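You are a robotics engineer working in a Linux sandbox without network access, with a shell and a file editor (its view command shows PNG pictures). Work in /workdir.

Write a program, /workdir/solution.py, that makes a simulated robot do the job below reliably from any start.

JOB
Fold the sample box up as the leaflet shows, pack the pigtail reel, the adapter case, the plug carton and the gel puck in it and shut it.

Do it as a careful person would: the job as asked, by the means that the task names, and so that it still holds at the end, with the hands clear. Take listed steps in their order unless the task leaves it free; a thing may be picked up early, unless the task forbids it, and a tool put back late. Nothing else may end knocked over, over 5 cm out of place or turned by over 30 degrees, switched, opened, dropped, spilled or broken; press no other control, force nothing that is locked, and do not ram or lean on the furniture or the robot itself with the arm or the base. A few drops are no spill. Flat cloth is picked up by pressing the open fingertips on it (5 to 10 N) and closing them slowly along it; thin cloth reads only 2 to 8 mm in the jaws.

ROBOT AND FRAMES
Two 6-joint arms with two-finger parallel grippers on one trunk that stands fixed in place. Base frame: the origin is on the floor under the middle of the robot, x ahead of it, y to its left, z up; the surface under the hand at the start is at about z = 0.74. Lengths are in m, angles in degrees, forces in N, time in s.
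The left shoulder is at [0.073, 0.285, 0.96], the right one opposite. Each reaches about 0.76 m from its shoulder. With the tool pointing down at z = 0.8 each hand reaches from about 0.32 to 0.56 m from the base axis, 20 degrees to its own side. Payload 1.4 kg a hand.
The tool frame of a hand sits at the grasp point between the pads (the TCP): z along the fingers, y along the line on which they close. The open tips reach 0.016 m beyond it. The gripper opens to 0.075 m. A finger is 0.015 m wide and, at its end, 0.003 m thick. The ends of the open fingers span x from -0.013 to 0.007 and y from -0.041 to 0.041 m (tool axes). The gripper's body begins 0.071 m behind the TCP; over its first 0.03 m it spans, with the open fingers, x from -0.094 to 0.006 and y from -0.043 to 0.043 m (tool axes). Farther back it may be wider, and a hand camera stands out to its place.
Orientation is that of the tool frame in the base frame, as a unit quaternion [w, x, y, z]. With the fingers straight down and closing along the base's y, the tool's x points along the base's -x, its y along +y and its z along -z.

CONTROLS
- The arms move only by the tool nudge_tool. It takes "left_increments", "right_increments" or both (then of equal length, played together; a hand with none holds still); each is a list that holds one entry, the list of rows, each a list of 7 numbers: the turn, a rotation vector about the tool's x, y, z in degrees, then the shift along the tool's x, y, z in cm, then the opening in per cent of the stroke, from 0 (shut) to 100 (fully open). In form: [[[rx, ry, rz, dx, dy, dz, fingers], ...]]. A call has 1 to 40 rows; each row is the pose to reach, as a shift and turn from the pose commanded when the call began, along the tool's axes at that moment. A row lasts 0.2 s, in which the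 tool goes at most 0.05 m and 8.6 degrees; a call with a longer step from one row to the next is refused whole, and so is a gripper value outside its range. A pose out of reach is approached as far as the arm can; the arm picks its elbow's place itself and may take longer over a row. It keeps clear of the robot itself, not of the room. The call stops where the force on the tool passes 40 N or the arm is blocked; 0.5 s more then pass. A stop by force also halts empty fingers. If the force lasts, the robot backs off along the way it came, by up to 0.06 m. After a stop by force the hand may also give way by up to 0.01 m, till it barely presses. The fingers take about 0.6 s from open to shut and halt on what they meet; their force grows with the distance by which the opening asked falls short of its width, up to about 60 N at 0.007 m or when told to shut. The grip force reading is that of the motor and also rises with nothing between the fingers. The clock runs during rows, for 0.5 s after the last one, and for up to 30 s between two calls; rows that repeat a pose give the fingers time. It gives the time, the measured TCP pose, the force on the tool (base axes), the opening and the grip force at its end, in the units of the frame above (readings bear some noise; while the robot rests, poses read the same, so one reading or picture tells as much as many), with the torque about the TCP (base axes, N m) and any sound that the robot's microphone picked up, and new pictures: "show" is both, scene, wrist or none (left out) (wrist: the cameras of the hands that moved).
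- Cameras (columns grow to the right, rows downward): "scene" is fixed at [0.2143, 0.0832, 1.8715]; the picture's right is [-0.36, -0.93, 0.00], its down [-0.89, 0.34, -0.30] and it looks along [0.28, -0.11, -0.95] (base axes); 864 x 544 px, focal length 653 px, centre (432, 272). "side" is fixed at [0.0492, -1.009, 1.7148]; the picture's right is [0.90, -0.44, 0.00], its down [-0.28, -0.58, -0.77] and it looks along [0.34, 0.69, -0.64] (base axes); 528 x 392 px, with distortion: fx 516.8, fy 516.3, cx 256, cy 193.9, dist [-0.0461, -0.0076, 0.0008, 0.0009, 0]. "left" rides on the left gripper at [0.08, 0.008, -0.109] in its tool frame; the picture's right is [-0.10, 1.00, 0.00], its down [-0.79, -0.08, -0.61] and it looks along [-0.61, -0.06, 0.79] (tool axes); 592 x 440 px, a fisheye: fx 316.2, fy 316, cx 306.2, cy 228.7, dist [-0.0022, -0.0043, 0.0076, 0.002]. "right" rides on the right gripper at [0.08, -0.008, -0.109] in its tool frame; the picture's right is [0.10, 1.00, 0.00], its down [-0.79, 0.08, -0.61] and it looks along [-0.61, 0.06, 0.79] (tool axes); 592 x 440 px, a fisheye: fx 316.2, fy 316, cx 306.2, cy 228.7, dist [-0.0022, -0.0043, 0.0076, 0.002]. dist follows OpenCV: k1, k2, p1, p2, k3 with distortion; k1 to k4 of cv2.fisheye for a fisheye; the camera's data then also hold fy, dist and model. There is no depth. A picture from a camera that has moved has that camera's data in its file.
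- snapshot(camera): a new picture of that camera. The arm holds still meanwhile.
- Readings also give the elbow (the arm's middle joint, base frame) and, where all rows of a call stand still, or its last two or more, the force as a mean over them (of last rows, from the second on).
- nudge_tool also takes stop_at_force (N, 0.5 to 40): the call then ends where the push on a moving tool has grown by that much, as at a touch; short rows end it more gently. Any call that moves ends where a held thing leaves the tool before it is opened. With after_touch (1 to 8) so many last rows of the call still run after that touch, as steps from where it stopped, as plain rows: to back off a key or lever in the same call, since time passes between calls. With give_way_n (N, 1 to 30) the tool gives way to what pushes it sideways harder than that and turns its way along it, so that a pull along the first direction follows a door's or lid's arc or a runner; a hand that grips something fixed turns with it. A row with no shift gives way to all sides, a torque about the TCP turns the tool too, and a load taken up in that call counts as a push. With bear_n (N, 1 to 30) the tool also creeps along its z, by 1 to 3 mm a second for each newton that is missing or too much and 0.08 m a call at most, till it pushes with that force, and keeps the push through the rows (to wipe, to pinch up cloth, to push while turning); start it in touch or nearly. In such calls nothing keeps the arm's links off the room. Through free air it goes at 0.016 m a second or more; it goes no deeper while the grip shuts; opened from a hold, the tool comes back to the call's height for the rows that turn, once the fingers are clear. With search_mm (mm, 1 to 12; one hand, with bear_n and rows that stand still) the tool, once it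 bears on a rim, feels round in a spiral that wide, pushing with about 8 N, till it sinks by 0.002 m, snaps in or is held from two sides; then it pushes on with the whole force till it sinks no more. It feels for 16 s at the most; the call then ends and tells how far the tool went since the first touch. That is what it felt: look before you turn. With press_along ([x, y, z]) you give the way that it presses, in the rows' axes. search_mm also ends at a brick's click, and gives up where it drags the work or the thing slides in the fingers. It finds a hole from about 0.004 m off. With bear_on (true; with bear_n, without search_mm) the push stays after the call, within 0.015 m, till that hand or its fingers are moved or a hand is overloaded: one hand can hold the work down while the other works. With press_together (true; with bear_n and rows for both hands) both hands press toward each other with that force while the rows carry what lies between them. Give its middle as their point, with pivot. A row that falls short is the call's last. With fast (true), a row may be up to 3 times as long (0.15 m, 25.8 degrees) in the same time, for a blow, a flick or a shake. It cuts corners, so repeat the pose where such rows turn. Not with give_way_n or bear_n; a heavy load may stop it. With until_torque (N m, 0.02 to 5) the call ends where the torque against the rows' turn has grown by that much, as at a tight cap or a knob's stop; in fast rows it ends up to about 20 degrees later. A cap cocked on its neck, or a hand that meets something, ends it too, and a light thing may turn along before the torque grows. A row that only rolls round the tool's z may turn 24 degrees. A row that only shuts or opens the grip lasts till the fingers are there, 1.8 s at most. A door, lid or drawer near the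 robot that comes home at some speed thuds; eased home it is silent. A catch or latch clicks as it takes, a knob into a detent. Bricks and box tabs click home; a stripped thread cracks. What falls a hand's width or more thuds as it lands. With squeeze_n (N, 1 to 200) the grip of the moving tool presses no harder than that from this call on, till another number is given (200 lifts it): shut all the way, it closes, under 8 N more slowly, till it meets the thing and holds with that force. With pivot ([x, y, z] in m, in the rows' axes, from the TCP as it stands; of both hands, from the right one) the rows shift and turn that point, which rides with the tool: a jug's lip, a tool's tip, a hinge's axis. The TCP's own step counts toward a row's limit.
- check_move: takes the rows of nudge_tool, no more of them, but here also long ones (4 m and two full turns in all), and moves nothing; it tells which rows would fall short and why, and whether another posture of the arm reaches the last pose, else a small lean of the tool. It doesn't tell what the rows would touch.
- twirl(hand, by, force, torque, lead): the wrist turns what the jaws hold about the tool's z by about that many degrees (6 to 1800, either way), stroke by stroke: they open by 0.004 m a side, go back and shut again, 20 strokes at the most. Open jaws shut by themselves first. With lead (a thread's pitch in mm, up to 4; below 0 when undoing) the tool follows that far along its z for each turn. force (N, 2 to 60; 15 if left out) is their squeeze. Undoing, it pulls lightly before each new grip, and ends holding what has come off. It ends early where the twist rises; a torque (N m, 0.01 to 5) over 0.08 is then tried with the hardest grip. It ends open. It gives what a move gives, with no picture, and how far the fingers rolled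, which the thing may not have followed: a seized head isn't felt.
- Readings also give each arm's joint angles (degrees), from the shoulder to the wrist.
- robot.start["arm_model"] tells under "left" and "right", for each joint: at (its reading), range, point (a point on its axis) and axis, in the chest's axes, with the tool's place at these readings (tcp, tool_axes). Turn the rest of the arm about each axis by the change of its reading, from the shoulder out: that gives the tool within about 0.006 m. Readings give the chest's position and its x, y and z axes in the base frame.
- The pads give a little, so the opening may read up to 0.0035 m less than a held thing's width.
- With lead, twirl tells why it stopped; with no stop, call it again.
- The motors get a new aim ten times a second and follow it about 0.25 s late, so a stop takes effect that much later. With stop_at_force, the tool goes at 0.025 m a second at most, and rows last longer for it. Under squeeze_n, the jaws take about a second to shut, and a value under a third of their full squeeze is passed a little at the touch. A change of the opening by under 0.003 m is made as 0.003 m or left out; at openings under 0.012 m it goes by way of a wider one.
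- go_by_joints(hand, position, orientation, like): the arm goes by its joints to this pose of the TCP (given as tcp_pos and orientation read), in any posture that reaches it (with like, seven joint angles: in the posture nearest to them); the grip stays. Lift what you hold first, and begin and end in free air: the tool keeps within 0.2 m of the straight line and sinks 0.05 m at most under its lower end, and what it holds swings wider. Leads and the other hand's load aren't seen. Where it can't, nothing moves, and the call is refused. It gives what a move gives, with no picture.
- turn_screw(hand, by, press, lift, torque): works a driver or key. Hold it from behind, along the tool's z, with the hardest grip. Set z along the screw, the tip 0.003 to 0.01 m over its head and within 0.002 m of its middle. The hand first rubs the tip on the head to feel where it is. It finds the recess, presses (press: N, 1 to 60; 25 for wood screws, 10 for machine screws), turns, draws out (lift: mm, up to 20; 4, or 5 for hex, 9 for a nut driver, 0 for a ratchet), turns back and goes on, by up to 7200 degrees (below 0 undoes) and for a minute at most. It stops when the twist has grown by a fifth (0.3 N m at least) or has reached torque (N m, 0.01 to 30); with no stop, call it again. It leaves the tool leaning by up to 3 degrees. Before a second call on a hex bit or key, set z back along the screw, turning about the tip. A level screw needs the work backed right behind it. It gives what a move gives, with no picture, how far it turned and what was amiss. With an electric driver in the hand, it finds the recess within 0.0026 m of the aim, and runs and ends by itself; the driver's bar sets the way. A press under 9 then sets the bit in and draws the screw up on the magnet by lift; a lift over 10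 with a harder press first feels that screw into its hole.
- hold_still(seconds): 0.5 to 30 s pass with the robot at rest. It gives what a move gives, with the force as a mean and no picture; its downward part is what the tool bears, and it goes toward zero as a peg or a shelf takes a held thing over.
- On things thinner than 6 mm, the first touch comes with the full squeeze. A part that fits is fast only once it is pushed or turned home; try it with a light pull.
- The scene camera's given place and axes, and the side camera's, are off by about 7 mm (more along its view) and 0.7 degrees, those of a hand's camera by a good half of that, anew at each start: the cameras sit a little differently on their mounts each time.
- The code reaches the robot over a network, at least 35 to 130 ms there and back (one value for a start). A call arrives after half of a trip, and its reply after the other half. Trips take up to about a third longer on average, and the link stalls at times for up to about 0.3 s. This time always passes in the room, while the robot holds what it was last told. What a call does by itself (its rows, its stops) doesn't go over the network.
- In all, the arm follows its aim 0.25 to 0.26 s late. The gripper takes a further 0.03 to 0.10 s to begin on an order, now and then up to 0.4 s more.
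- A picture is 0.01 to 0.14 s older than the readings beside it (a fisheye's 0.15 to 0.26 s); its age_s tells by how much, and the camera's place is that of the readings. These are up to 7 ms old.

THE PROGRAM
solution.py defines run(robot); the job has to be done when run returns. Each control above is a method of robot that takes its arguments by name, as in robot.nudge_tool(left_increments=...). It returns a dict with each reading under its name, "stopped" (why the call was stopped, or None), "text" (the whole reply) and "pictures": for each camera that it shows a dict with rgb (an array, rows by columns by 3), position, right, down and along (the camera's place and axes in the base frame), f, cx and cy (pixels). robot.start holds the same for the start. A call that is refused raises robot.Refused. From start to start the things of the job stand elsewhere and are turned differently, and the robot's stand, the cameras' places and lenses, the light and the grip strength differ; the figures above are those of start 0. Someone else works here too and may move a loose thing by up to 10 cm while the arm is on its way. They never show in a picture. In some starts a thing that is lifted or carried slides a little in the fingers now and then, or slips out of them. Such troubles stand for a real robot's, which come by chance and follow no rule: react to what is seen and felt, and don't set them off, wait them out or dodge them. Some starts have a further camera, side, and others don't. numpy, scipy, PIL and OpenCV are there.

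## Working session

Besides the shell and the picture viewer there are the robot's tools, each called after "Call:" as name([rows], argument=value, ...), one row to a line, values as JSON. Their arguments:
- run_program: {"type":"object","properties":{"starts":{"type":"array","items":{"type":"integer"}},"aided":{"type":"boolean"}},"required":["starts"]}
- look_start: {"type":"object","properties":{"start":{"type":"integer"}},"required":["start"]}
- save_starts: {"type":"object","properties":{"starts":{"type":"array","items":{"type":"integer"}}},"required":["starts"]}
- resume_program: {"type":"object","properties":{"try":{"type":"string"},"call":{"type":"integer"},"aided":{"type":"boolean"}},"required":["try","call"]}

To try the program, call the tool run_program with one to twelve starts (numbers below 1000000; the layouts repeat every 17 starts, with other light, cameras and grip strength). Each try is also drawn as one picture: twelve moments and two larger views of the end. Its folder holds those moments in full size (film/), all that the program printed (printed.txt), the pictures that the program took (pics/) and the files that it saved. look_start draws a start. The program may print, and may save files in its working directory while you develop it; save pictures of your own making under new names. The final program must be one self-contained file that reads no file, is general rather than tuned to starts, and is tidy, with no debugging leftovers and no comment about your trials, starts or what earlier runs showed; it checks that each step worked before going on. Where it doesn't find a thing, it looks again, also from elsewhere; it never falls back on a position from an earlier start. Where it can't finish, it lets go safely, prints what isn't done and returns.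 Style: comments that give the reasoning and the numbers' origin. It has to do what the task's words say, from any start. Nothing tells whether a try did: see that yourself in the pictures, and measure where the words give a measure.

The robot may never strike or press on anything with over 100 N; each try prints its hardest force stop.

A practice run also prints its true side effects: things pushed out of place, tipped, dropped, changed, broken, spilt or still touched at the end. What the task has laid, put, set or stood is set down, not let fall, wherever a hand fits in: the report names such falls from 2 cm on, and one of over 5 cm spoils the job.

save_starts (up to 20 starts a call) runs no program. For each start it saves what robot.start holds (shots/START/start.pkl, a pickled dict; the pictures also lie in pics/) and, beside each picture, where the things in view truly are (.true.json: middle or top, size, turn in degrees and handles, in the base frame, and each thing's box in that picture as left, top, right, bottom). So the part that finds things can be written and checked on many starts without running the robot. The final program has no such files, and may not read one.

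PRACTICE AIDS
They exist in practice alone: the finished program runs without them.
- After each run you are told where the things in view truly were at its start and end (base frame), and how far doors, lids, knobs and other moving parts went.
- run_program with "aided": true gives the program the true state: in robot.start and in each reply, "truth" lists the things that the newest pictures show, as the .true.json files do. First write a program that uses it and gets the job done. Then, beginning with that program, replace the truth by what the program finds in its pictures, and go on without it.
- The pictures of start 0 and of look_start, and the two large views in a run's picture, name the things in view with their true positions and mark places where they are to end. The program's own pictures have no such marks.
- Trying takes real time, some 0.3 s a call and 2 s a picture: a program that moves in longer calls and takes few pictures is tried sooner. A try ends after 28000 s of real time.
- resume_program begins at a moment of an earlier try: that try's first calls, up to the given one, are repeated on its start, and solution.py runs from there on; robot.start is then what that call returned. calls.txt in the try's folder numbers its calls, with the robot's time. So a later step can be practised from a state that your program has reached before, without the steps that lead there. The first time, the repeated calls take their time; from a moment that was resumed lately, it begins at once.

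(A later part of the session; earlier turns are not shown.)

```bash
cd /workdir && cat src/f_main.py; cat src/c_robot.py
```

```text
# ---------------------------------------------------------------- the job

def clear_table(rig):
    pics = survey(rig, known=False)
    mat = find_mat(pics, [rig.estimate.camera(pic) for pic in pics])
    spot(rig, rig.items)
    for _ in range(12):
        in_the_way = [item for item in rig.items if not is_aside(item)]
        if not in_the_way:
            break
        try:
            set_aside(rig, max(in_the_way, key=lambda item: abs(item.pose[1, 3])), mat)
        except Trouble as trouble:
            print(f"While clearing the table: {trouble}.")
            let_go(rig)
            spot(rig, rig.items)
    else:
        raise Trouble("the items can't be moved out of the way")


def lay_out(rig):
    pic = survey(rig)[0]
    rig.stand = KDTree(find_stand(pic, rig.estimate.camera(pic)))
    goal = rig.lid_away = max((between(*LID_AWAY, t) for t in np.linspace(0, 1, 6)), key=lambda B: stand_gap(rig, [B]))
    until(rig, "laying the blank straight", lambda: slide_blank(rig, goal), lambda: is_at(rig, goal), tries=10)


def sides_up(rig):
    for hand in ("right", "left"):
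        side, ear = ("side", SIDE_OF[hand]), ("ear", SIDE_OF[hand], 1)
        until(rig, "folding a side up", lambda: fold_side(rig, hand), lambda: rig.angle(side) > 60,
              each(side, 0, 100), each(ear, 0, 60))


def ears_in(rig):
    for hand in HANDS:
        ears = [("ear", SIDE_OF[hand], end) for end in (-1, 1)]
        until(rig, "folding the ears in", lambda: fold_ears(rig, hand), lambda: min(map(rig.angle, ears)) > 70,
              each(("side", SIDE_OF[hand]), 60, 105), *[each(ear, -40, 110) for ear in ears])


def front_up(rig):
    until(rig, "folding the front wall up", lambda: raise_front(rig), lambda: rig.angle("front") > 38,
          each("front", 0, 80))


def front_curled(rig):
    """A top crease that was bent by less than 75 degrees stays too steep for the tabs to reach their slots."""
    bent = [{"front": front, "top": top} for front in range(15, 71, 5) for top in range(0, 81, 10)]
    until(rig, "creasing the front wall's top", lambda: curl_front(rig),
          lambda: rig.angle("top") + rig.angle("inner") > 35 and rig.rests.get("top", 0) > SET * 75, bent)


def front_rolled(rig):
    """The two creases at the wall's top lie so close together that only their sum shows from afar."""
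    summed = [{"front": front, "top": min(bend, 55), "inner": max(0, bend - 55)}
              for front in range(12, 91, 6) for bend in range(10, 181, 15)]
    shared = [{"top": top, "inner": inner} for top in range(10, 71, 10) for inner in range(0, 91, 10)]
    for _ in range(4):
        front_curled(rig)
        try:
            roll_front(rig)
            survey(rig)
            return
        except Trouble as trouble:
            print(f"While rolling the front wall over: {trouble}.")
            let_go(rig)
            survey(rig, summed, shared)
    raise Trouble("rolling the front wall over hasn't worked")


# The lid's crease may have yielded along with the back wall's.
BACK_AND_LID = [{"back": back, "lid": lid} for back in range(0, 46, 5) for lid in (0, 10, 20, 30)]


def back_up(rig):
    until(rig, "folding the back wall up", lambda: raise_back(rig), lambda: rig.angle("back") > 22, BACK_AND_LID)


def edges_in(rig):
    until(rig, "folding the wings and the flap in", lambda: fold_lid_edges(rig),
          lambda: wing_done(rig, -1) and wing_done(rig, 1) and flap_done(rig),
          BACK_AND_LID, each(("wing", -1), 0, 110), each(("wing", 1), 0, 110), each("flap", 0, 80))


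def pack_items(rig):
    for _ in range(16):
        loose = [item for item in rig.items if item.packed is None]
        try:
            if loose:
                place_box(rig, PACKING)
                pack(rig, loose[0])
            elif all_packed(rig):
                return
        except Trouble as trouble:
            print(f"While packing: {trouble}.")
            let_go(rig)
            survey(rig)
            spot(rig, loose)
            for item in loose:
                judge(rig, item)
                if item.lifted:  # it has slipped, and is to be set down properly even if it fell into the box
                    item.packed, item.lifted = None, False
    raise Trouble("packing hasn't worked")


def lid_shut(rig):
    ajar = [{"back": back, "lid": lid, "flap": 60} for back in range(30, 91, 10) for lid in range(0, 81, 10)]
    tucked = [{"back": 86, "lid": lid, "flap": 88} for lid in range(82, 95, 2)]
    until(rig, "shutting the lid", lambda: shut_lid(rig), lambda: rise(rig) < 5, ajar + tucked, tries=6)


STEPS = (("the table cleared", clear_table), ("the blank laid out", lay_out), ("the sides up", sides_up),
         ("the ears in", ears_in), ("the front wall up", front_up), ("its top creased", front_curled),
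         ("the front wall rolled over", front_rolled), ("the back wall up", back_up),
         ("the wings and the flap in", edges_in), ("the items packed", pack_items), ("the lid shut", lid_shut))


def run(robot):
    rig = Rig(robot)
    for k, (_, step) in enumerate(STEPS):
        try:
            step(rig)
        except Trouble as trouble:
            let_go(rig)
            stand_back(rig)
            print(f"Giving up: {trouble}. Not done: {', '.join(name for name, _ in STEPS[k:])}.")
            return
    print("The box is folded, packed and shut.")


# ---------------------------------------------------------------- moving the soft arms

class Trouble(Exception):
    """A step has not worked."""


# A leg of a move: where the tool is truly to go, the jaws' gap, the force that the point `at` is to
# push with there, the length of a row, the number of rows to stay on for, and the torque to turn with.
Leg = namedtuple("Leg", "pose gap push step wait at twist", defaults=(None, ZERO, 0.02, 0, TIP, ZERO))

STIFFNESS = np.array([80, 80, 80, 10, 10, 10.0])  # N m per radian, from how far the joints yield to a push
LAG = np.array([[-0.35, -1.35, -1.0, -0.9, -0.8, -0.6], [0.35, 1.0, 0.7, 0.8, 0.6, 0.6]])  # by friction, each way
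SLACK = 0.125  # an arm 0.15 m from its command counts as blocked


def read_pose(reply, hand):
    return pose(Rotation.from_quat(np.roll(reply[hand + "_orientation"], -1)).as_matrix(), reply[hand + "_tcp_pos"])


def steps_between(A, B, length, degrees):
    D = inv(A) @ B
    return int(np.ceil(max(np.linalg.norm(D[:3, 3]) / length, np.linalg.norm(turn_of(D)) / degrees, 1e-3)))


class Arm:
    """Turns true poses and forces into rows that allow for the joints' offsets, friction and give."""

    def __init__(self, hand, start, estimate):
        self.hand, self.estimate = hand, estimate
        self.command = self.reading = read_pose(start, hand)
        self.gap = self.gap_read = start[hand + "_finger_gap"]
        self.push, self.lead, self.lag, self.adrift = np.zeros(6), np.zeros(6), LAG, False
        self.aim = self.read_joints()
        pic = start["pictures"][hand]
        self.given_mount = inv(self.reading) @ camera_pose(pic)
        self.mount = fit_mount(pic, self.given_mount, self.gap)

    def read_joints(self):
        return joints(self.hand, self.reading)[0]

    def true_joints(self):
        return self.read_joints() + self.estimate.offsets(self.hand)

    def pose(self):
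        return tool_at(self.hand, self.true_joints())

    def aimed_pose(self):
        return tool_at(self.hand, self.aim + self.estimate.offsets(self.hand))

    def trim(self):
        """At rest in free air: learns from its miss how far each joint trails its command that way."""
        miss = self.aim - self.read_joints()
        self.lag = np.clip(self.lag + 0.7 * miss * (self.lead == self.lag), LAG - 0.8, LAG + 0.8)
        self.aim, self.lead = self.read_joints(), self.lead + miss

    def row(self, q, gap, push, at):
        """The pose to command so that the joints truly come to q."""
        before, self.aim = self.aim, q - self.estimate.offsets(self.hand)
        self.lead = np.clip(self.lead + 8 * (self.aim - before), *self.lag)
        give, plain = np.degrees(torques(self.hand, q, at, push) / STIFFNESS), tool_at(self.hand, self.aim)
        for share in np.arange(1, 0, -0.05):
            T = tool_at(self.hand, np.clip(self.aim + self.lead + share * give, LOW + 2, HIGH - 2))
            if np.linalg.norm(T[:3, 3] - plain[:3, 3]) < SLACK:
                break
        self.gap, self.push = self.gap if gap is None else gap, push
        return T, self.gap

    def rows(self, legs):
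        """Straight lines to legs that name a pose; a sweep of the joints to those that name six angles."""
        rows = []
        for leg in legs:
            q0, A, push = self.aim + self.estimate.offsets(self.hand), self.aimed_pose(), self.push
            more = np.r_[leg.push, leg.twist] - push
            if leg.pose.ndim == 1:
                n = max(steps_between(A, tool_at(self.hand, leg.pose), leg.step, 7), int(abs(leg.pose - q0).max() / 7))
                path = [q0 + (leg.pose - q0) * (i + 1) / n for i in range(n)]
            else:
                n = max(steps_between(A, leg.pose, leg.step, 6), int(np.linalg.norm(more) / 4))
                path, margins = zip(*(joints(self.hand, between(A, leg.pose, (i + 1) / n)) for i in range(n)))
                if min(margins) < -4:
                    raise Trouble(f"a pose is out of the {self.hand} hand's reach")
            rows += [self.row(q, leg.gap, push + more * (i + 1) / n, leg.at) for i, q in enumerate(path)]
            rows += rows[-1:] * leg.wait
        return rows

    def increments(self, rows):
        """Rows as nudge_tool takes them, from the pose now commanded."""
        steps = [(inv(self.command) @ T, min(100, 100 * gap / STROKE)) for T, gap in rows]
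        return [[np.r_[turn_of(D), 100 * D[:3, 3], opening].tolist() for D, opening in steps]]


def split(start, rows):
    """Cuts rows that are longer than nudge_tool allows."""
    result = []
    for T, gap in rows:
        parts = steps_between(start, T, 0.049, 8.5)
        result += [(between(start, T, (j + 1) / parts), gap) for j in range(parts)]
        start = T
    return result


class Rig:
    """The robot with what is known of it and of the box."""

    def __init__(self, robot):
        self.robot, self.estimate = robot, Estimate()
        self.arms = {hand: Arm(hand, robot.start, self.estimate) for hand in HANDS}
        self.reply, self.items, self.rests, self.clicks = robot.start, make_items(), {}, 0
        self.stand = self.lid_away = None
        self.mats = {camera: mat_colour(robot.start["pictures"][camera]) for camera in ("scene", *HANDS)}

    def call(self, control, **arguments):
        try:
            reply = getattr(self.robot, control)(**arguments)
        except self.robot.Refused as refusal:
            raise Trouble(refusal) from refusal
        if "time" in reply:
            self.reply = reply
            self.clicks += sum(line.count("click") for line in reply["text"].splitlines() if line.startswith("heard"))
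            for hand, arm in self.arms.items():
                before = arm.read_joints()
                arm.reading, arm.gap_read = read_pose(reply, hand), reply[hand + "_finger_gap"]
                travel = np.linalg.norm(arm.read_joints() - before)
                if travel > 0.3:
                    self.estimate.arm_moved(hand, travel)
        return reply

    def has_let_up(self, hand):
        """An overload between two calls acts as a stop of which no reply tells, except that a hard push is gone."""
        return -self.arms[hand].push[2] > 8 and np.linalg.norm(self.reply[hand + "_contact_force"]) < 4

    def move(self, legs, sliding=False, **options):
        """Plays each hand's legs together; raises Trouble where the robot stops them.

        The robot also stops where card slides out from between the fingers; with `sliding` the move
        then goes on. A stop takes the push off both hands, so the other one is told its pose again."""
        try:
            rows = {hand: self.arms[hand].rows(legs[hand]) for hand in legs}
            while any(rows.values()):
                rows = {hand: split(self.arms[hand].command, rows[hand]) for hand in rows}
                count = max(map(len, rows.values()))
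                rows = {hand: rest + rest[-1:] * (count - len(rest)) for hand, rest in rows.items()}
                arguments = {hand + "_increments": self.arms[hand].increments(rows[hand][:40]) for hand in rows}
                reply, done = self.call("nudge_tool", show="none", **arguments, **options), 40
                for hand in rows:
                    self.arms[hand].command = rows[hand][:40][-1][0]
                    self.arms[hand].adrift |= "out of reach" in reply["text"]
                if reply["stopped"]:
                    for hand, arm in self.arms.items():
                        rows.setdefault(hand, [(arm.command, arm.gap)] * count)
                        arm.command = arm.reading
                    if not (sliding and "left the tool" in reply["stopped"]):
                        raise Trouble(reply["stopped"])
                    done = min(done, count - 1, *map(int, re.findall(r"row (\d+)", reply["stopped"])))
                elif any(self.has_let_up(hand) for hand in HANDS if hand not in rows):
                    for arm in self.arms.values():
                        arm.command, arm.adrift = arm.reading, True
                    raise Trouble("the hand that held the box down has let up")
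                if max(map(float, re.findall(r"short by ([\d.]+) m", reply["text"])), default=0) > 0.008:
                    raise Trouble("an arm fell short of its pose")
                rows = {hand: rest[done:] for hand, rest in rows.items()}
        except Trouble:
            for arm in self.arms.values():
                arm.aim, arm.push, arm.lead = arm.read_joints(), np.zeros(6), np.zeros(6)
            raise

    def anchor(self, hand):
        """Rows count from the last command, which isn't known after one that fell short; this sets it anew."""
        arm = self.arms[hand]
        T = tool_at(hand, arm.aim + arm.lead)
        self.note(f"!! anchor {np.round(arm.aim - arm.read_joints(), 1)}")
        self.call("go_by_joints", hand=hand, position=T[:3, 3].tolist(),
                  orientation=np.roll(Rotation.from_matrix(T[:3, :3]).as_quat(), 1).tolist())
        arm.command, arm.adrift = T, False

    def go(self, hand, *legs, **options):
        self.move({hand: legs}, **options)

    def picture(self, camera, settle=True):
        """A fisheye's picture is up to 0.26 s old, so the arm first comes to rest."""
        if settle and camera in HANDS:
            self.call("hold_still", seconds=0.5)
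        pic = dict(self.call("snapshot", camera=camera)["pictures"][camera])
        pic["mat"] = mat_colour(pic, self.mats[camera], [0.07])
        if camera in HANDS:
            arm = self.arms[camera]
            pic.update(hand=camera, mount=arm.mount, joints=joints(camera, camera_pose(pic) @ inv(arm.given_mount))[0])
        return pic

    def look(self, camera, *doubts):
        """Brings the estimate up to date. Each doubt lists options for creases that may not be as expected."""
        pic = self.picture(camera)
        for options in doubts:
            self.estimate.reconsider([pic], options)
        self.estimate.update(pic)
        return pic

    def angle(self, crease):
        return self.estimate.angles()[crease]

    def place_of(self, panel="base", angles=()):
        """The motion that takes a panel from the flat blank to the table, with these creases changed."""
        return self.estimate.box() @ frames({**self.estimate.angles(), **dict(angles)})[panel]


# Corners of the gripper's body, of its wider rail, of the wrist and of the camera.
HULL = np.array([(x, s * y, z) for s in (-1, 1) for x, y, z in (
    (-0.094, 0.043, -0.071), (0.006, 0.043, -0.071), (-0.094, 0.055, -0.1), (0.006, 0.055, -0.1),
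    (-0.085, 0.04, -0.2), (0.0, 0.04, -0.2), (0.1, 0.02, -0.1))])


def ease(hand, poses):
    """The least room along these poses, in degrees to a joint's limit or in mm round the hand's body.

    Besides the table there are the robot's own beam and trunk, with the margin that check_move keeps round them."""
    def room(T):
        x, y, z = apply(T, HULL).T
        gaps = z - TABLE - 0.006, np.maximum(x - 0.175, z - 0.885), np.maximum(x - 0.03, abs(y) - 0.13)
        return min(joints(hand, T)[1] - 2, 1000 * np.min(gaps))

    return min(map(room, poses))


def easiest(hand, options, poses_of, cost=lambda option: 0):
    """The option whose poses leave 12 degrees of room, or come nearest to that, at the least cost."""
    best = max(reversed(options), key=lambda option: min(12, ease(hand, poses_of(option))) - cost(option))
    if ease(hand, poses_of(best)) < 0:
        raise Trouble(f"the {hand} hand can't reach")
    return best


def headroom(rig):
    """The height over the table at which the fingertips clear the box."""
    return max(0.09, rig.estimate.rim()[:, 2].max() - TABLE + 0.04)


def travel(rig, hand, T, gap=None):
    """Goes up, sweeps across by the joints and comes down to T."""
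    def raised(T):
        """High up, the arm reaches only with the fingers pitched outward."""
        tip = apply(T, TIP)
        lift, across = shift(max(0, TABLE + headroom(rig) - tip[2]) * UP), unit(np.cross(tip - shoulder(hand), UP))
        options = [lift @ about(tip, pitch * across) @ T for pitch in (0, 6, -6, 12, -12, 18, 24, 30, 36)]
        return max(options, key=lambda option: min(joints(hand, option)[1], joints(hand, T)[1], 6))

    up = Leg(raised(rig.arms[hand].aimed_pose()), step=0.035)
    rig.go(hand, up, Leg(joints(hand, raised(T))[0], gap, step=0.04), Leg(T, step=0.025))


def park(rig, hand):
    """Beside the work and out of the scene camera's way, with the hand's own camera turned a little towards it."""
    arm, R = rig.arms[hand], turn(-18 * SIDE[hand] * UP)
    T = tool(R @ [0.26, 0, -1], -R[:, 0], [0.33, 0.34 * SIDE[hand], TABLE + 0.17])
    if steps_between(arm.aimed_pose(), T, 0.02, 6) > 1:
        travel(rig, hand, T, STROKE)
    if arm.adrift or abs(arm.aim - arm.read_joints())[:3].max() > 1.6:
        rig.anchor(hand)


def home_in(rig, hand, target, within=0.002):
    """Looks and corrects in free air until the fingertips stand at target(), which follows the estimate.

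    Friction leaves a free hand up to 0.011 m off its aim; one that is much farther off mustn't be driven on.
    Creases that are 10 degrees off put an edge 0.009 m off; beyond that the box must have been moved."""
    arm = rig.arms[hand]
    for _ in range(3):
        if not rig.estimate.explains(rig.look(hand), 0.009):
            raise Trouble("the box isn't as it was last seen")
        if np.linalg.norm(apply(arm.pose(), TIP) - apply(arm.aimed_pose(), TIP)) > 0.02:
            raise Trouble(f"the {hand} hand has met something on its way")
        if np.linalg.norm(apply(arm.pose(), TIP) - apply(target(), TIP)) < within:
            return
        arm.trim()
        rig.go(hand, Leg(target()))


def let_go(rig, hands=HANDS):
    """Takes the push off the hands, opens them a little and backs each out along its fingers."""
    hands = [hand for hand in hands if rig.arms[hand].pose()[2, 3] < TABLE + headroom(rig) + 0.02]
    for hand in hands:
        arm = rig.arms[hand]
        with suppress(Trouble):
            rig.go(hand, Leg(arm.pose()), Leg(arm.pose(), max(0.03, arm.gap_read + 0.008), wait=2), sliding=True)
    for hand in hands:
        for _ in range(3):
            with suppress(Trouble):
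                rig.go(hand, Leg(rig.arms[hand].aimed_pose() @ shift(-0.02 * UP), step=0.01), sliding=True)


def stand_back(rig):
    """Parks the hands; one that the other was in the way of gets a second turn."""
    for hand in 2 * HANDS:
        with suppress(Trouble):
            park(rig, hand)


def views(rig):
    """Pictures from above and from the parked hands, then from each hand at other places, as long as wanted."""
    stand_back(rig)
    for camera in ("scene", *HANDS):
        yield rig.picture(camera)
    for x, y in ((0.3, 0.42), (0.46, 0.42), (0.44, 0.14), (0.3, 0.12)):
        for hand in HANDS:
            place = np.array([x, y * SIDE[hand], TABLE + 0.2])
            outward = unit((place - shoulder(hand)) * [1, 1, 0])
            with suppress(Trouble):
                travel(rig, hand, tool(0.5 * outward - UP, -outward, place))
                pic = rig.picture(hand)
                park(rig, hand)
                yield pic


def survey(rig, *doubts, known=True):
    """Stands back and finds the box and the creases in doubt afresh; gives the three pictures.

    Where that doesn't explain the picture from above, the box is sought anywhere and every crease is doubted."""
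    def refind(pic):
        T = find_box(pic, estimate.camera(pic), estimate.angles(), estimate.box() if known else None)
        if T is not None:
            estimate.put_box(T, 8, 3)
        return T is not None

    stand_back(rig)
    estimate, pics = rig.estimate, [rig.picture(camera, settle=camera == "left") for camera in ("scene", *HANDS)]
    for attempt in range(4):
        if not (refind(pics[0]) or any(map(refind, views(rig)))):
            raise Trouble("the box can't be found")
        # The creases are judged from a closer fit, made on a copy so that no picture counts twice.
        closer = copy.deepcopy(estimate)
        closer.update(pics[0])
        for options in doubts:
            closer.reconsider(pics, options)
            for crease in options[0]:
                estimate.expect(crease, closer.angles()[crease], 4)
        if closer.explains(pics[0]):
            break
        if attempt == 1:
            known, doubts = False, (*doubts, *[each(crease, 0, 100) for crease in Estimate.CREASE])
    else:
        raise Trouble("the box doesn't look as it should")
    for pic in pics:
        estimate.update(pic)
    rig.note("survey", pics=pics)
    return pics


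def each(crease, low, high):
    return [{crease: angle} for angle in range(low, high + 1, 5)]


def until(rig, what, step, done, *doubts, tries=4):
    """Does a step and looks at the outcome, again and again until it is done."""
    for _ in range(tries):
        if done():
            return
        try:
            step()
        except Trouble as trouble:
            print(f"While {what}: {trouble}.")
            let_go(rig)
        survey(rig, *doubts)
    if not done():
        raise Trouble(f"{what} hasn't worked")
```

```bash
cd /workdir && R=runs/114_start1024; ls $R $R/pics | head -120 | tr '\n' ' '; echo; sed -n 1,3p $R/calls.txt | cut -c1-600; echo ...; sed -n 425,481p $R/calls.txt | cut -c1-260
```

```text
runs/114_start1024: calls.txt film film.png pics printed.txt solution.py  runs/114_start1024/pics: 000_left.json 000_left.png 000_right.json 000_right.png 000_scene.json 000_scene.png 000_side.json 000_side.png 003_scene.json 003_scene.png 005_left.json 005_left.png 006_right.json 006_right.png 007_scene.json 007_scene.png 010_right.json 010_right.png 014_right.json 014_right.png 017_right.json 017_right.png 027_left.json 027_left.png 030_left.json 030_left.png 034_left.json 034_left.png 044_left.json 044_left.png 047_left.json 047_left.png 051_left.json 051_left.png 061_scene.json 061_scene.png 063_left.json 063_left.png 064_right.json 064_right.png 070_left.json 070_left.png 073_left.json 073_left.png 076_left.json 076_left.png 079_right.json 079_right.png 082_right.json 082_right.png 085_right.json 085_right.png 099_scene.json 099_scene.png 101_left.json 101_left.png 102_right.json 102_right.png 107_left.json 107_left.png 109_right.json 109_right.png 112_right.json 112_right.png 116_right.json 116_right.png 132_scene.json 132_scene.png 134_left.json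 134_left.png 135_right.json 135_right.png 140_left.json 140_left.png 143_left.json 143_left.png 145_right.json 145_right.png 158_scene.json 158_scene.png 160_left.json 160_left.png 161_right.json 161_right.png 166_left.json 166_left.png 168_right.json 168_right.png 180_scene.json 180_scene.png 182_left.json 182_left.png 183_right.json 183_right.png 187_left.json 187_left.png 190_right.json 190_right.png 201_scene.json 201_scene.png 203_left.json 203_left.png 204_right.json 204_right.png 208_left.json 208_left.png 210_right.json 210_right.png 220_scene.json 220_scene.png 222_left.json 
1 2.9 s nudge_tool
2 4.7 s nudge_tool
3 4.8 s snapshot
...
425 609.8 s nudge_tool
426 614.2 s nudge_tool
427 615.1 s go_by_joints
428 615.2 s snapshot
429 616.3 s hold_still
430 616.4 s snapshot
431 616.5 s snapshot
432 620.6 s nudge_tool
433 621.7 s hold_still
434 621.8 s snapshot
435 622.7 s nudge_tool
436 623.8 s hold_still
437 623.9 s snapshot
438 626.0 s nudge_tool
439 626.8 s nudge_tool
440 631.6 s nudge_tool
441 632.8 s hold_still
442 632.8 s snapshot
443 633.8 s nudge_tool
444 634.9 s hold_still
445 635.0 s snapshot
446 636.3 s nudge_tool
447 638.1 s nudge_tool
448 639.7 s nudge_tool
449 640.7 s nudge_tool
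450 641.9 s nudge_tool
451 642.9 s nudge_tool
452 644.1 s nudge_tool
453 645.3 s nudge_tool
454 646.5 s nudge_tool
455 649.5 s nudge_tool
456 654.0 s nudge_tool
457 654.8 s go_by_joints
458 655.6 s go_by_joints
459 655.7 s snapshot
460 656.8 s hold_still
461 656.9 s snapshot
462 657.0 s snapshot
463 658.6 s go_by_joints
464 662.0 s nudge_tool
465 663.1 s hold_still
466 663.2 s snapshot
467 665.4 s nudge_tool
468 666.2 s nudge_tool
469 668.6 s nudge_tool
470 669.8 s nudge_tool
471 671.0 s nudge_tool
472 672.2 s nudge_tool
473 675.3 s nudge_tool
474 676.1 s go_by_joints
475 676.9 s go_by_joints
476 677.0 s snapshot
477 678.1 s hold_still
478 678.2 s snapshot
479 678.3 s snapshot
480 679.9 s go_by_joints
481 680.7 s go_by_joints
```

```bash
cd /workdir && ls dev; cat dev/h.py; cat mk; cat mkfinal; cat src/a_geom.py
```

```text
aid0.py
box0.py
cam0.py
clear.py
doubt.py
e1.py
e10.py
e11.py
e2.py
e3.py
e4.py
e5.py
e6.py
e7.py
e8.py
e9.py
f1.py
f2.py
f3.py
f4.py
f5.py
fin0.py
flat.py
fz.py
g1.py
g2.py
g3.py
g4.py
h.py
kin0.py
lib0.py
p1.py
pop.py
tabs.py
to7.py


# ---- development harness
import os, pickle, traceback
np.set_printoptions(precision=3, suppress=True, linewidth=220)
_LOG = open("log.txt", "a")
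def log(*a): _LOG.write(" ".join(str(x) for x in a) + "\n"); _LOG.flush()
NAMES = {"left front ear": ("ear", -1, -1), "left back ear": ("ear", -1, 1), "right front ear": ("ear", 1, -1), "right back ear": ("ear", 1, 1), "left side": ("side", -1), "right side": ("side", 1), "front wall": "front", "wall top": "top", "inner wall": "inner", "back wall": "back", "lid": "lid", "lid flap": "flap", "left lid wing": ("wing", -1), "right lid wing": ("wing", 1)}
def short(n): return n if isinstance(n, str) else n[0][0].upper() + "".join("+" if s > 0 else "-" for s in n[1:])
PEEK = True
_print = print
def print(*a): log('>>>>>', *a); _print(*a)
def blobs(hand, q):
    S, E, F, W, N, T = links(hand, q); out = N[:, 0] * -1
    caps = [(E, F, .035), (F, W, .03), (W, W + .06 * out, .036), (W, apply(T, [-.044, 0, -.1]), .035),
            (apply(T, [-.07, .03, -.088]), apply(T, [-.018, .03, -.088]), .024), (apply(T, [-.07, -.03, -.088]), apply(T, [-.018, -.03, -.088]), .024),
            (apply(T, [0, 0, -.13]), apply(T, [.085, 0, -.112]), .016), (apply(T, [-.03, 0, -.06]), apply(T, [0, 0, 0]), .014)]
    return np.array([[*(a + (b - a) * t), r] for a, b, r in caps for t in np.linspace(0, 1, 6)])
def clearance(ql, qr):
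    a, b = blobs("left", ql), blobs("right", qr)
    d = np.linalg.norm(a[:, None, :3] - b[None, :, :3], axis=2) - a[:, None, 3] - b[None, :, 3]
    i, j = np.unravel_index(d.argmin(), d.shape)
    return d.min() * 1000, "fnmhrrcg"[i // 6] + "fnmhrrcg"[j // 6]
_row = Arm.row
def row(self, q, *a):
    self.trace = getattr(self, "trace", []) + [q]; return _row(self, q, *a)
Arm.row = row
class DevRig(Rig):
    def move(self, legs, *a, **k):
        first = {h: arm.true_joints() for h, arm in self.arms.items()}
        for arm in self.arms.values(): arm.trace = []
        try: super().move(legs, *a, **k)
        finally:
            tr = {h: [first[h]] + arm.trace for h, arm in self.arms.items()}; n = max(map(len, tr.values()))
            if np.linalg.norm(tool_at("left", tr["left"][-1])[:3, 3] - tool_at("right", tr["right"][-1])[:3, 3]) < .35 or n > 10:
                c = min(clearance(*[tr[h][min(i, len(tr[h]) - 1)] for h in HANDS]) for i in range(n - 1, -1, -2))
                if c[0] < 35: log(f"[{self.n}] near {c[0]:.0f}{c[1]}", traceback.extract_stack()[-3].name, traceback.extract_stack()[-2].name)
    n = 0; clicks = 0; true = None; tbox = None; shots = None
    def call(self, control, **a):
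        r = super().call(control, **a); self.n += 1
        if self.true is None: self.true = {}
        for t in r.get("truth", []):
            if "now" in t: self.true[NAMES[t["name"][11:]]] = t["now"]
            elif t["name"] == "sample box": self.tbox = t
            elif "centre" in t: self.true[t["name"]] = t
        extra = [l for l in r["text"].split("\n") if l and not l.startswith(("left_", "right_", "time", "chest", "left joints", "right joints", "taken", "stops so far"))]
        if extra or r.get("stopped"): log(f"[{self.n}] !!", r.get("stopped"), [e[:200] for e in extra])
        return r
    def fresh(self, n, v):
        self.last = getattr(self, "last", {}); old = self.last.get(n, (0, 0)); self.last[n] = v
        return old != v
    def state(self):
        A = self.estimate.angles(); B = self.estimate.box(); t = self.tbox; s = ""
        if t: s = f"box {t['centre'][0]:.3f} {t['centre'][1]:.3f} {(t['centre'][2]-.741)*1000:.0f} y{t['yaw']:.0f} t{t['tilt']} e{np.round((apply(B,[0,0,.001])-t['centre'])*1000).astype(int)}{wrap(yaw_of(B)-t['yaw']):.0f} "
        else: s = f"box {B[:3,3]} {yaw_of(B):.0f} "
        return s + " ".join(f"{short(n)}={self.true.get(n, np.nan):.0f}/{A[n]:.0f}" for n in A if self.fresh(n, (round(self.true.get(n, 0) / 3), round(A[n] / 3))))
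    def hand_state(self, h):
        a = self.arms[h]; B = inv(self.estimate.box()); T = B @ a.pose()
        return f"{h[0]} tip{np.round(apply(T,TIP)*1000).astype(int)} miss{np.round((apply(T,TIP)-apply(B@a.aimed_pose(),TIP))*1000).astype(int)}{np.round(turn_of(T@inv(B@a.aimed_pose()))).astype(int)} g{a.gap_read*1000:.1f}/{self.reply[h+'_finger_force']:.0f} F{np.round(B[:3,:3]@self.reply[h+'_contact_force']).astype(int)}"
    def picture(self, camera, settle=True):
        p = super().picture(camera, settle)
        pickle.dump((p, self.estimate.__dict__, self.true, self.tbox), open(f"p{self.n:03d}.pkl", "wb"))
        return p
    def look(self, camera, *d):
        p = super().look(camera, *d)
        log(f"[{self.n}] look {camera} {'%d/%d' % self.estimate.agreement(p)}", self.hand_state(camera) if camera in HANDS else "", self.state())
        return p
    def note(self, msg, *hands, pics=(), item=None):
        if self.tbox and hands and PEEK: self.picture(hands[0], False)
        extra = ["%d/%d" % self.estimate.agreement(p) for p in pics]
        if item is not None or "put down" in msg or "moved" in msg:
            item = item or next(i for i in self.items if i.name in msg); t = self.true.get(item.name)
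            if t: extra += [t["centre"], t["yaw"], t["tilt"], "err", np.round((item.pose[:2, 3] - t["centre"][:2]) * 1000)]
        log(f"[{self.n}] {msg}:", *extra, *[self.hand_state(h) for h in hands], self.state())
    def mark(self, name):
        self.call("hold_still", seconds=.5)
        st = {k: v for k, v in self.__dict__.items() if k not in ("robot", "arms", "estimate", "items")}; st["_items"] = [{k: v for k, v in i.__dict__.items() if k not in ("colour", "looks")} for i in self.items]
        pickle.dump((st, self.estimate.__dict__, {h: {k: v for k, v in a.__dict__.items() if k != "estimate"} for h, a in self.arms.items()}), open(f"ck_{name}.pkl", "wb"))
        log(f"=== mark {name} call {self.n} t={self.reply['time']:.0f}")
def stages(robot, fs):
    if robot.start["time"] > 1:
        d, name = open("/workdir/resume.txt").read().split()
        st, e, arms = pickle.load(open(f"/workdir/runs/{d}/ck_{name}.pkl", "rb"))
        rig = DevRig.__new__(DevRig); rig.__dict__.update(st); rig.robot = robot; rig.estimate = Estimate(); rig.estimate.__dict__.update(e); rig.arms = {}; rig.last = {}; rig.robot = robot; rig.items = make_items(); rig.rests = st.get("rests", {})
        for i, d in zip(rig.items, st["_items"]): i.__dict__.update({k: d[k] for k in ("pose", "packed")})
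        for h in HANDS:
            a = rig.arms[h] = Arm.__new__(Arm); a.lag = LAG; a.adrift = False; a.load = np.zeros(6); a.__dict__.update(arms[h]); a.estimate = rig.estimate; a.push = np.r_[a.push, 0, 0, 0][:6]
        fs = fs[[n for n, _ in fs].index(name) + 1:]
    else: rig = DevRig(robot)
    try:
        for n, f in fs: f(rig); rig.mark(n)
    except Exception:
        log(traceback.format_exc()[-900:])
def use_truth(rig):
    t = rig.tbox; rig.estimate.put_box(on_table(*t["centre"][:2], t["yaw"]), 4, 1.5)
    for n in Estimate.CREASE: rig.estimate.expect(n, rig.true.get(n, 0), 2 if abs(rig.true.get(n, 0)) > 2 else .3)
def moments(rig, hand, creases):
    t = rig.tbox; B = on_table(*t["centre"][:2], t["yaw"]); F = frames(rig.true_angles()); r = rig.reply
    f, m, p = -np.array(r[hand + "_contact_force"]), -np.array(r[hand + "_wrist_torque"]), rig.arms[hand].pose()[:3, 3]
    return " ".join(f"M{short(c)}={((m + np.cross(p - apply(B @ F[c], PANELS[c][1]), f)) @ ((B @ F[c])[:3, :3] @ PANELS[c][2])):.2f}" for c in creases)
DevRig.true_angles = lambda self: {n: self.true.get(n, 0) for n in Estimate.CREASE}

STAGES = [(f.__name__, f) for _, f in STEPS]
def run(robot): stages(robot, STAGES)
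#!/bin/bash
cd /workdir; cat src/[a-f]_*.py dev/h.py ${1:+dev/$1.py} > solution.py; python3 -m py_compile solution.py
#!/bin/bash
cd /workdir; cat src/[a-f]_*.py | grep -v 'rig\.note(\|self\.note(' > solution.py; python3 -m py_compile solution.py; cp solution.py final_copy.py
awk 'length>120{print "long", FNR}' solution.py; wc -l solution.py
python3 - <<'P'
import ast,collections
src=open('/workdir/solution.py').read(); t=ast.parse(src)
loads=collections.Counter(n.id for n in ast.walk(t) if isinstance(n,ast.Name) and isinstance(n.ctx,ast.Load))
attrs=collections.Counter(n.attr for n in ast.walk(t) if isinstance(n,ast.Attribute) and isinstance(n.ctx,ast.Load))
for n in ast.walk(t):
    if isinstance(n,(ast.FunctionDef,ast.ClassDef)) and not loads[n.name] and not attrs[n.name] and n.name not in('run','__init__'): print('unused def',n.name)
    if isinstance(n,ast.Attribute) and isinstance(n.ctx,ast.Store) and not attrs[n.attr]: print('unused attr',n.attr)
    if isinstance(n,ast.FunctionDef):
        L={m.id for m in ast.walk(n) if isinstance(m,ast.Name) and isinstance(m.ctx,ast.Load)}
        S={m.id for m in ast.walk(n) if isinstance(m,ast.Name) and isinstance(m.ctx,ast.Store)}|{a.arg for a in n.args.args}
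        for s in S-L-{'_','self'}: print('unused',s,'in',n.name)
for n in t.body:
    if isinstance(n,ast.Assign):
        for m in ast.walk(n.targets[0]):
            if isinstance(m,ast.Name) and not loads[m.id]: print('unused global',m.id)
    if isinstance(n,(ast.Import,ast.ImportFrom)):
        for a in n.names:
            if not loads[a.asname or a.name]: print('unused import',a.name)
import builtins
D={n.name for n in ast.walk(t) if isinstance(n,(ast.FunctionDef,ast.ClassDef))}|{m.id for m in ast.walk(t) if isinstance(m,ast.Name) and isinstance(m.ctx,ast.Store)}|{a.arg for a in ast.walk(t) if isinstance(a,ast.arg)}|{a.asname or a.name for a in ast.walk(t) if isinstance(a,ast.alias)}|{h.name for h in ast.walk(t) if isinstance(h,ast.ExceptHandler)}
print('undefined',[k for k in loads if k not in D and not hasattr(builtins,k)])
P
"""Folds the sample box as its leaflet shows, packs the four items into it and shuts it.

The items are first set aside to make room. Each crease is then bent well past its place, since the card springs
back, and the box is turned on the mat in between so that the wrists can follow. A Kalman filter fits the
outline of a jointed model of the box to every picture; it thereby also learns by how much the soft arms and
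the cameras stand off their readings. Each step ends with a look from a distance, and is repeated if need be.
"""
import copy
import re
from collections import namedtuple
from contextlib import suppress

import cv2
import numpy as np
from scipy.spatial import KDTree
from scipy.spatial.transform import Rotation

# ---------------------------------------------------------------- geometry
# Lengths are in m, angles in degrees, poses are 4 x 4 matrices.

TABLE = 0.74
HANDS = ("left", "right")
OTHER = {"left": "right", "right": "left"}
SIDE = {"left": 1, "right": -1}  # the sign of y at that hand's shoulder
X, Y, UP = np.eye(3)
ZERO = np.zeros(3)


def sin(a):
    return np.sin(np.radians(a))


def cos(a):
    return np.cos(np.radians(a))


def unit(v):
    return np.asarray(v, float) / np.linalg.norm(v)


def wrap(a, period=360):
    return (a + period / 2) % period - period / 2


def turn(vector):
    """Rotation matrix of a rotation vector."""
    return cv2.Rodrigues(np.radians(np.asarray(vector, float)))[0]


def turn_of(R):
    return np.degrees(Rotation.from_matrix(R[:3, :3]).as_rotvec())


def pose(R=np.eye(3), p=ZERO):
    T = np.eye(4)
    T[:3, :3], T[:3, 3] = R, p
    return T


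def shift(p):
    return pose(p=p)


def inv(T):
    return pose(T[:3, :3].T, -T[:3, :3].T @ T[:3, 3])


def apply(T, points):
    return np.asarray(points) @ T[:3, :3].T + T[:3, 3]


def about(point, vector):
    """The motion that turns by a rotation vector about a point."""
    R = turn(vector)
    return pose(R, point - R @ point)


def on_table(x, y, yaw):
    return pose(turn(yaw * UP), [x, y, TABLE])


def yaw_of(T):
    return np.degrees(np.arctan2(T[1, 0], T[0, 0]))


def between(A, B, t):
    return pose(A[:3, :3] @ turn(t * turn_of(inv(A) @ B)), (1 - t) * A[:3, 3] + t * B[:3, 3])


# ---------------------------------------------------------------- the arms
# Link lengths and joint ranges are those of robot.start["arm_model"], in closed form.

LOW = np.array([-148, -88, 2, -88, 2, -118.0])
HIGH = np.array([173, 118, 175, 88, 178, 118.0])
UPPER, FORE, KINK, NECK = 0.264, 0.2523, 13.76, 0.074
WRIST = np.array([-0.044, 0, -0.1664])  # where the last two axes meet, in the tool frame
TIP = np.array([0.001, 0, 0.016])  # the middle of the fingers' ends
STROKE = 0.075


def shoulder(hand):
    return np.array([0.06, 0.3 * SIDE[hand], 0.96])


def links(hand, q):
    """Shoulder, elbow, forearm's end, wrist, the axes of the neck between them, tool pose."""
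    s = -SIDE[hand]
    A = turn(s * q[0] * UP)
    S = shoulder(hand) + 0.02 * A[:, 0]
    E = S + UPPER * A @ turn(q[1] * Y)[:, 2]
    F = E + FORE * A @ turn((q[1] + q[2] - KINK) * Y)[:, 2]
    N = A @ turn((q[1] + q[2] + q[3]) * Y)
    W = F + NECK * N[:, 2]
    R = N @ turn(s * (q[4] - 90) * X) @ turn(s * q[5] * UP)
    return S, E, F, W, N, pose(R, W - R @ WRIST)


def tool_at(hand, q):
    return links(hand, q)[-1]


def joints(hand, T):
    """Joint angles for a tool pose, and how far the tightest is from its limit (< 0: out of reach)."""
    s = -SIDE[hand]
    W = apply(T, WRIST) - shoulder(hand)
    az = np.arctan2(W[1], W[0])
    M = turn(-np.degrees(az) * UP) @ T[:3, :3]
    pitch = np.arctan2(M[0, 2], M[2, 2]) % (2 * np.pi)
    r = np.hypot(W[0], W[1]) - 0.02 - NECK * np.sin(pitch)
    z = W[2] - NECK * np.cos(pitch)
    d = np.hypot(r, z)
    bend = np.arccos(np.clip((d * d - UPPER**2 - FORE**2) / (2 * UPPER * FORE), -1, 1))
    q2 = np.arctan2(r, z) - np.arctan2(FORE * np.sin(bend), UPPER + FORE * np.cos(bend))
    q3 = bend + np.radians(KINK)
    q5 = np.pi / 2 + s * np.arcsin(np.clip(-M[1, 2], -1, 1))
    q = np.degrees([s * az, q2, q3, pitch - q2 - q3, q5, s * np.arctan2(M[1, 0], M[1, 1])])
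    return q, min((q - LOW).min(), (HIGH - q).min(), (UPPER + FORE - d) * 1000)


def torques(hand, q, point, push):
    """Joint torques that make a point of the tool push with this force and torque (six numbers)."""
    s = -SIDE[hand]
    S, E, F, W, N, T = links(hand, q)
    axes = np.array([s * UP, N[:, 1], N[:, 1], N[:, 1], s * N[:, 0], s * T[:3, 2]])
    return np.cross(axes, apply(T, point) - [shoulder(hand), S, E, F, W, W]) @ push[:3] + axes @ push[3:]


def finger(side, gap):
    """The end of one finger's pad, in the tool frame."""
    return TIP + side * gap / 2 * Y


def tool(z, camera, place, point=TIP):
    """The tool pose with the fingers along z, the camera towards `camera` and `point` at `place`."""
    z = unit(z)
    x = unit(camera - z * (z @ camera))
    R = np.c_[x, np.cross(z, x), z]
    return pose(R, place - R @ point)
```

```bash
cd /workdir && cp solution.py final_v5.py && rm -rf src_v5 && cp -r src src_v5 && ./mk && cat lg lgs lgf 2>/dev/null | head -30
```

```text
#!/bin/bash
cat $(ls -d /workdir/runs/*|tail -1)/log.txt
#!/bin/bash
# lgs N : logs of the last N runs, without looks
for d in $(ls -d /workdir/runs/*|tail -$1); do echo "##### $d"; grep -v " look " $d/log.txt | grep -E "${2:-.}" | cut -c1-${3:-200}; done
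#!/bin/bash
# lgf FROM TO [N-th last run]: log lines between calls, short
d=$(ls -d /workdir/runs/*|tail -${3:-1}|head -1)
awk -v a=$1 -v b=$2 '{ if (match($0,/^\[[0-9]+\]/)) n=substr($0,2,RLENGTH-2)+0; if (n>=a && n<=b) print }' $d/log.txt | sed -E 's/box [0-9. -]+ y-?[0-9]+ t0 //' | cut -c1-${4:-180}
```

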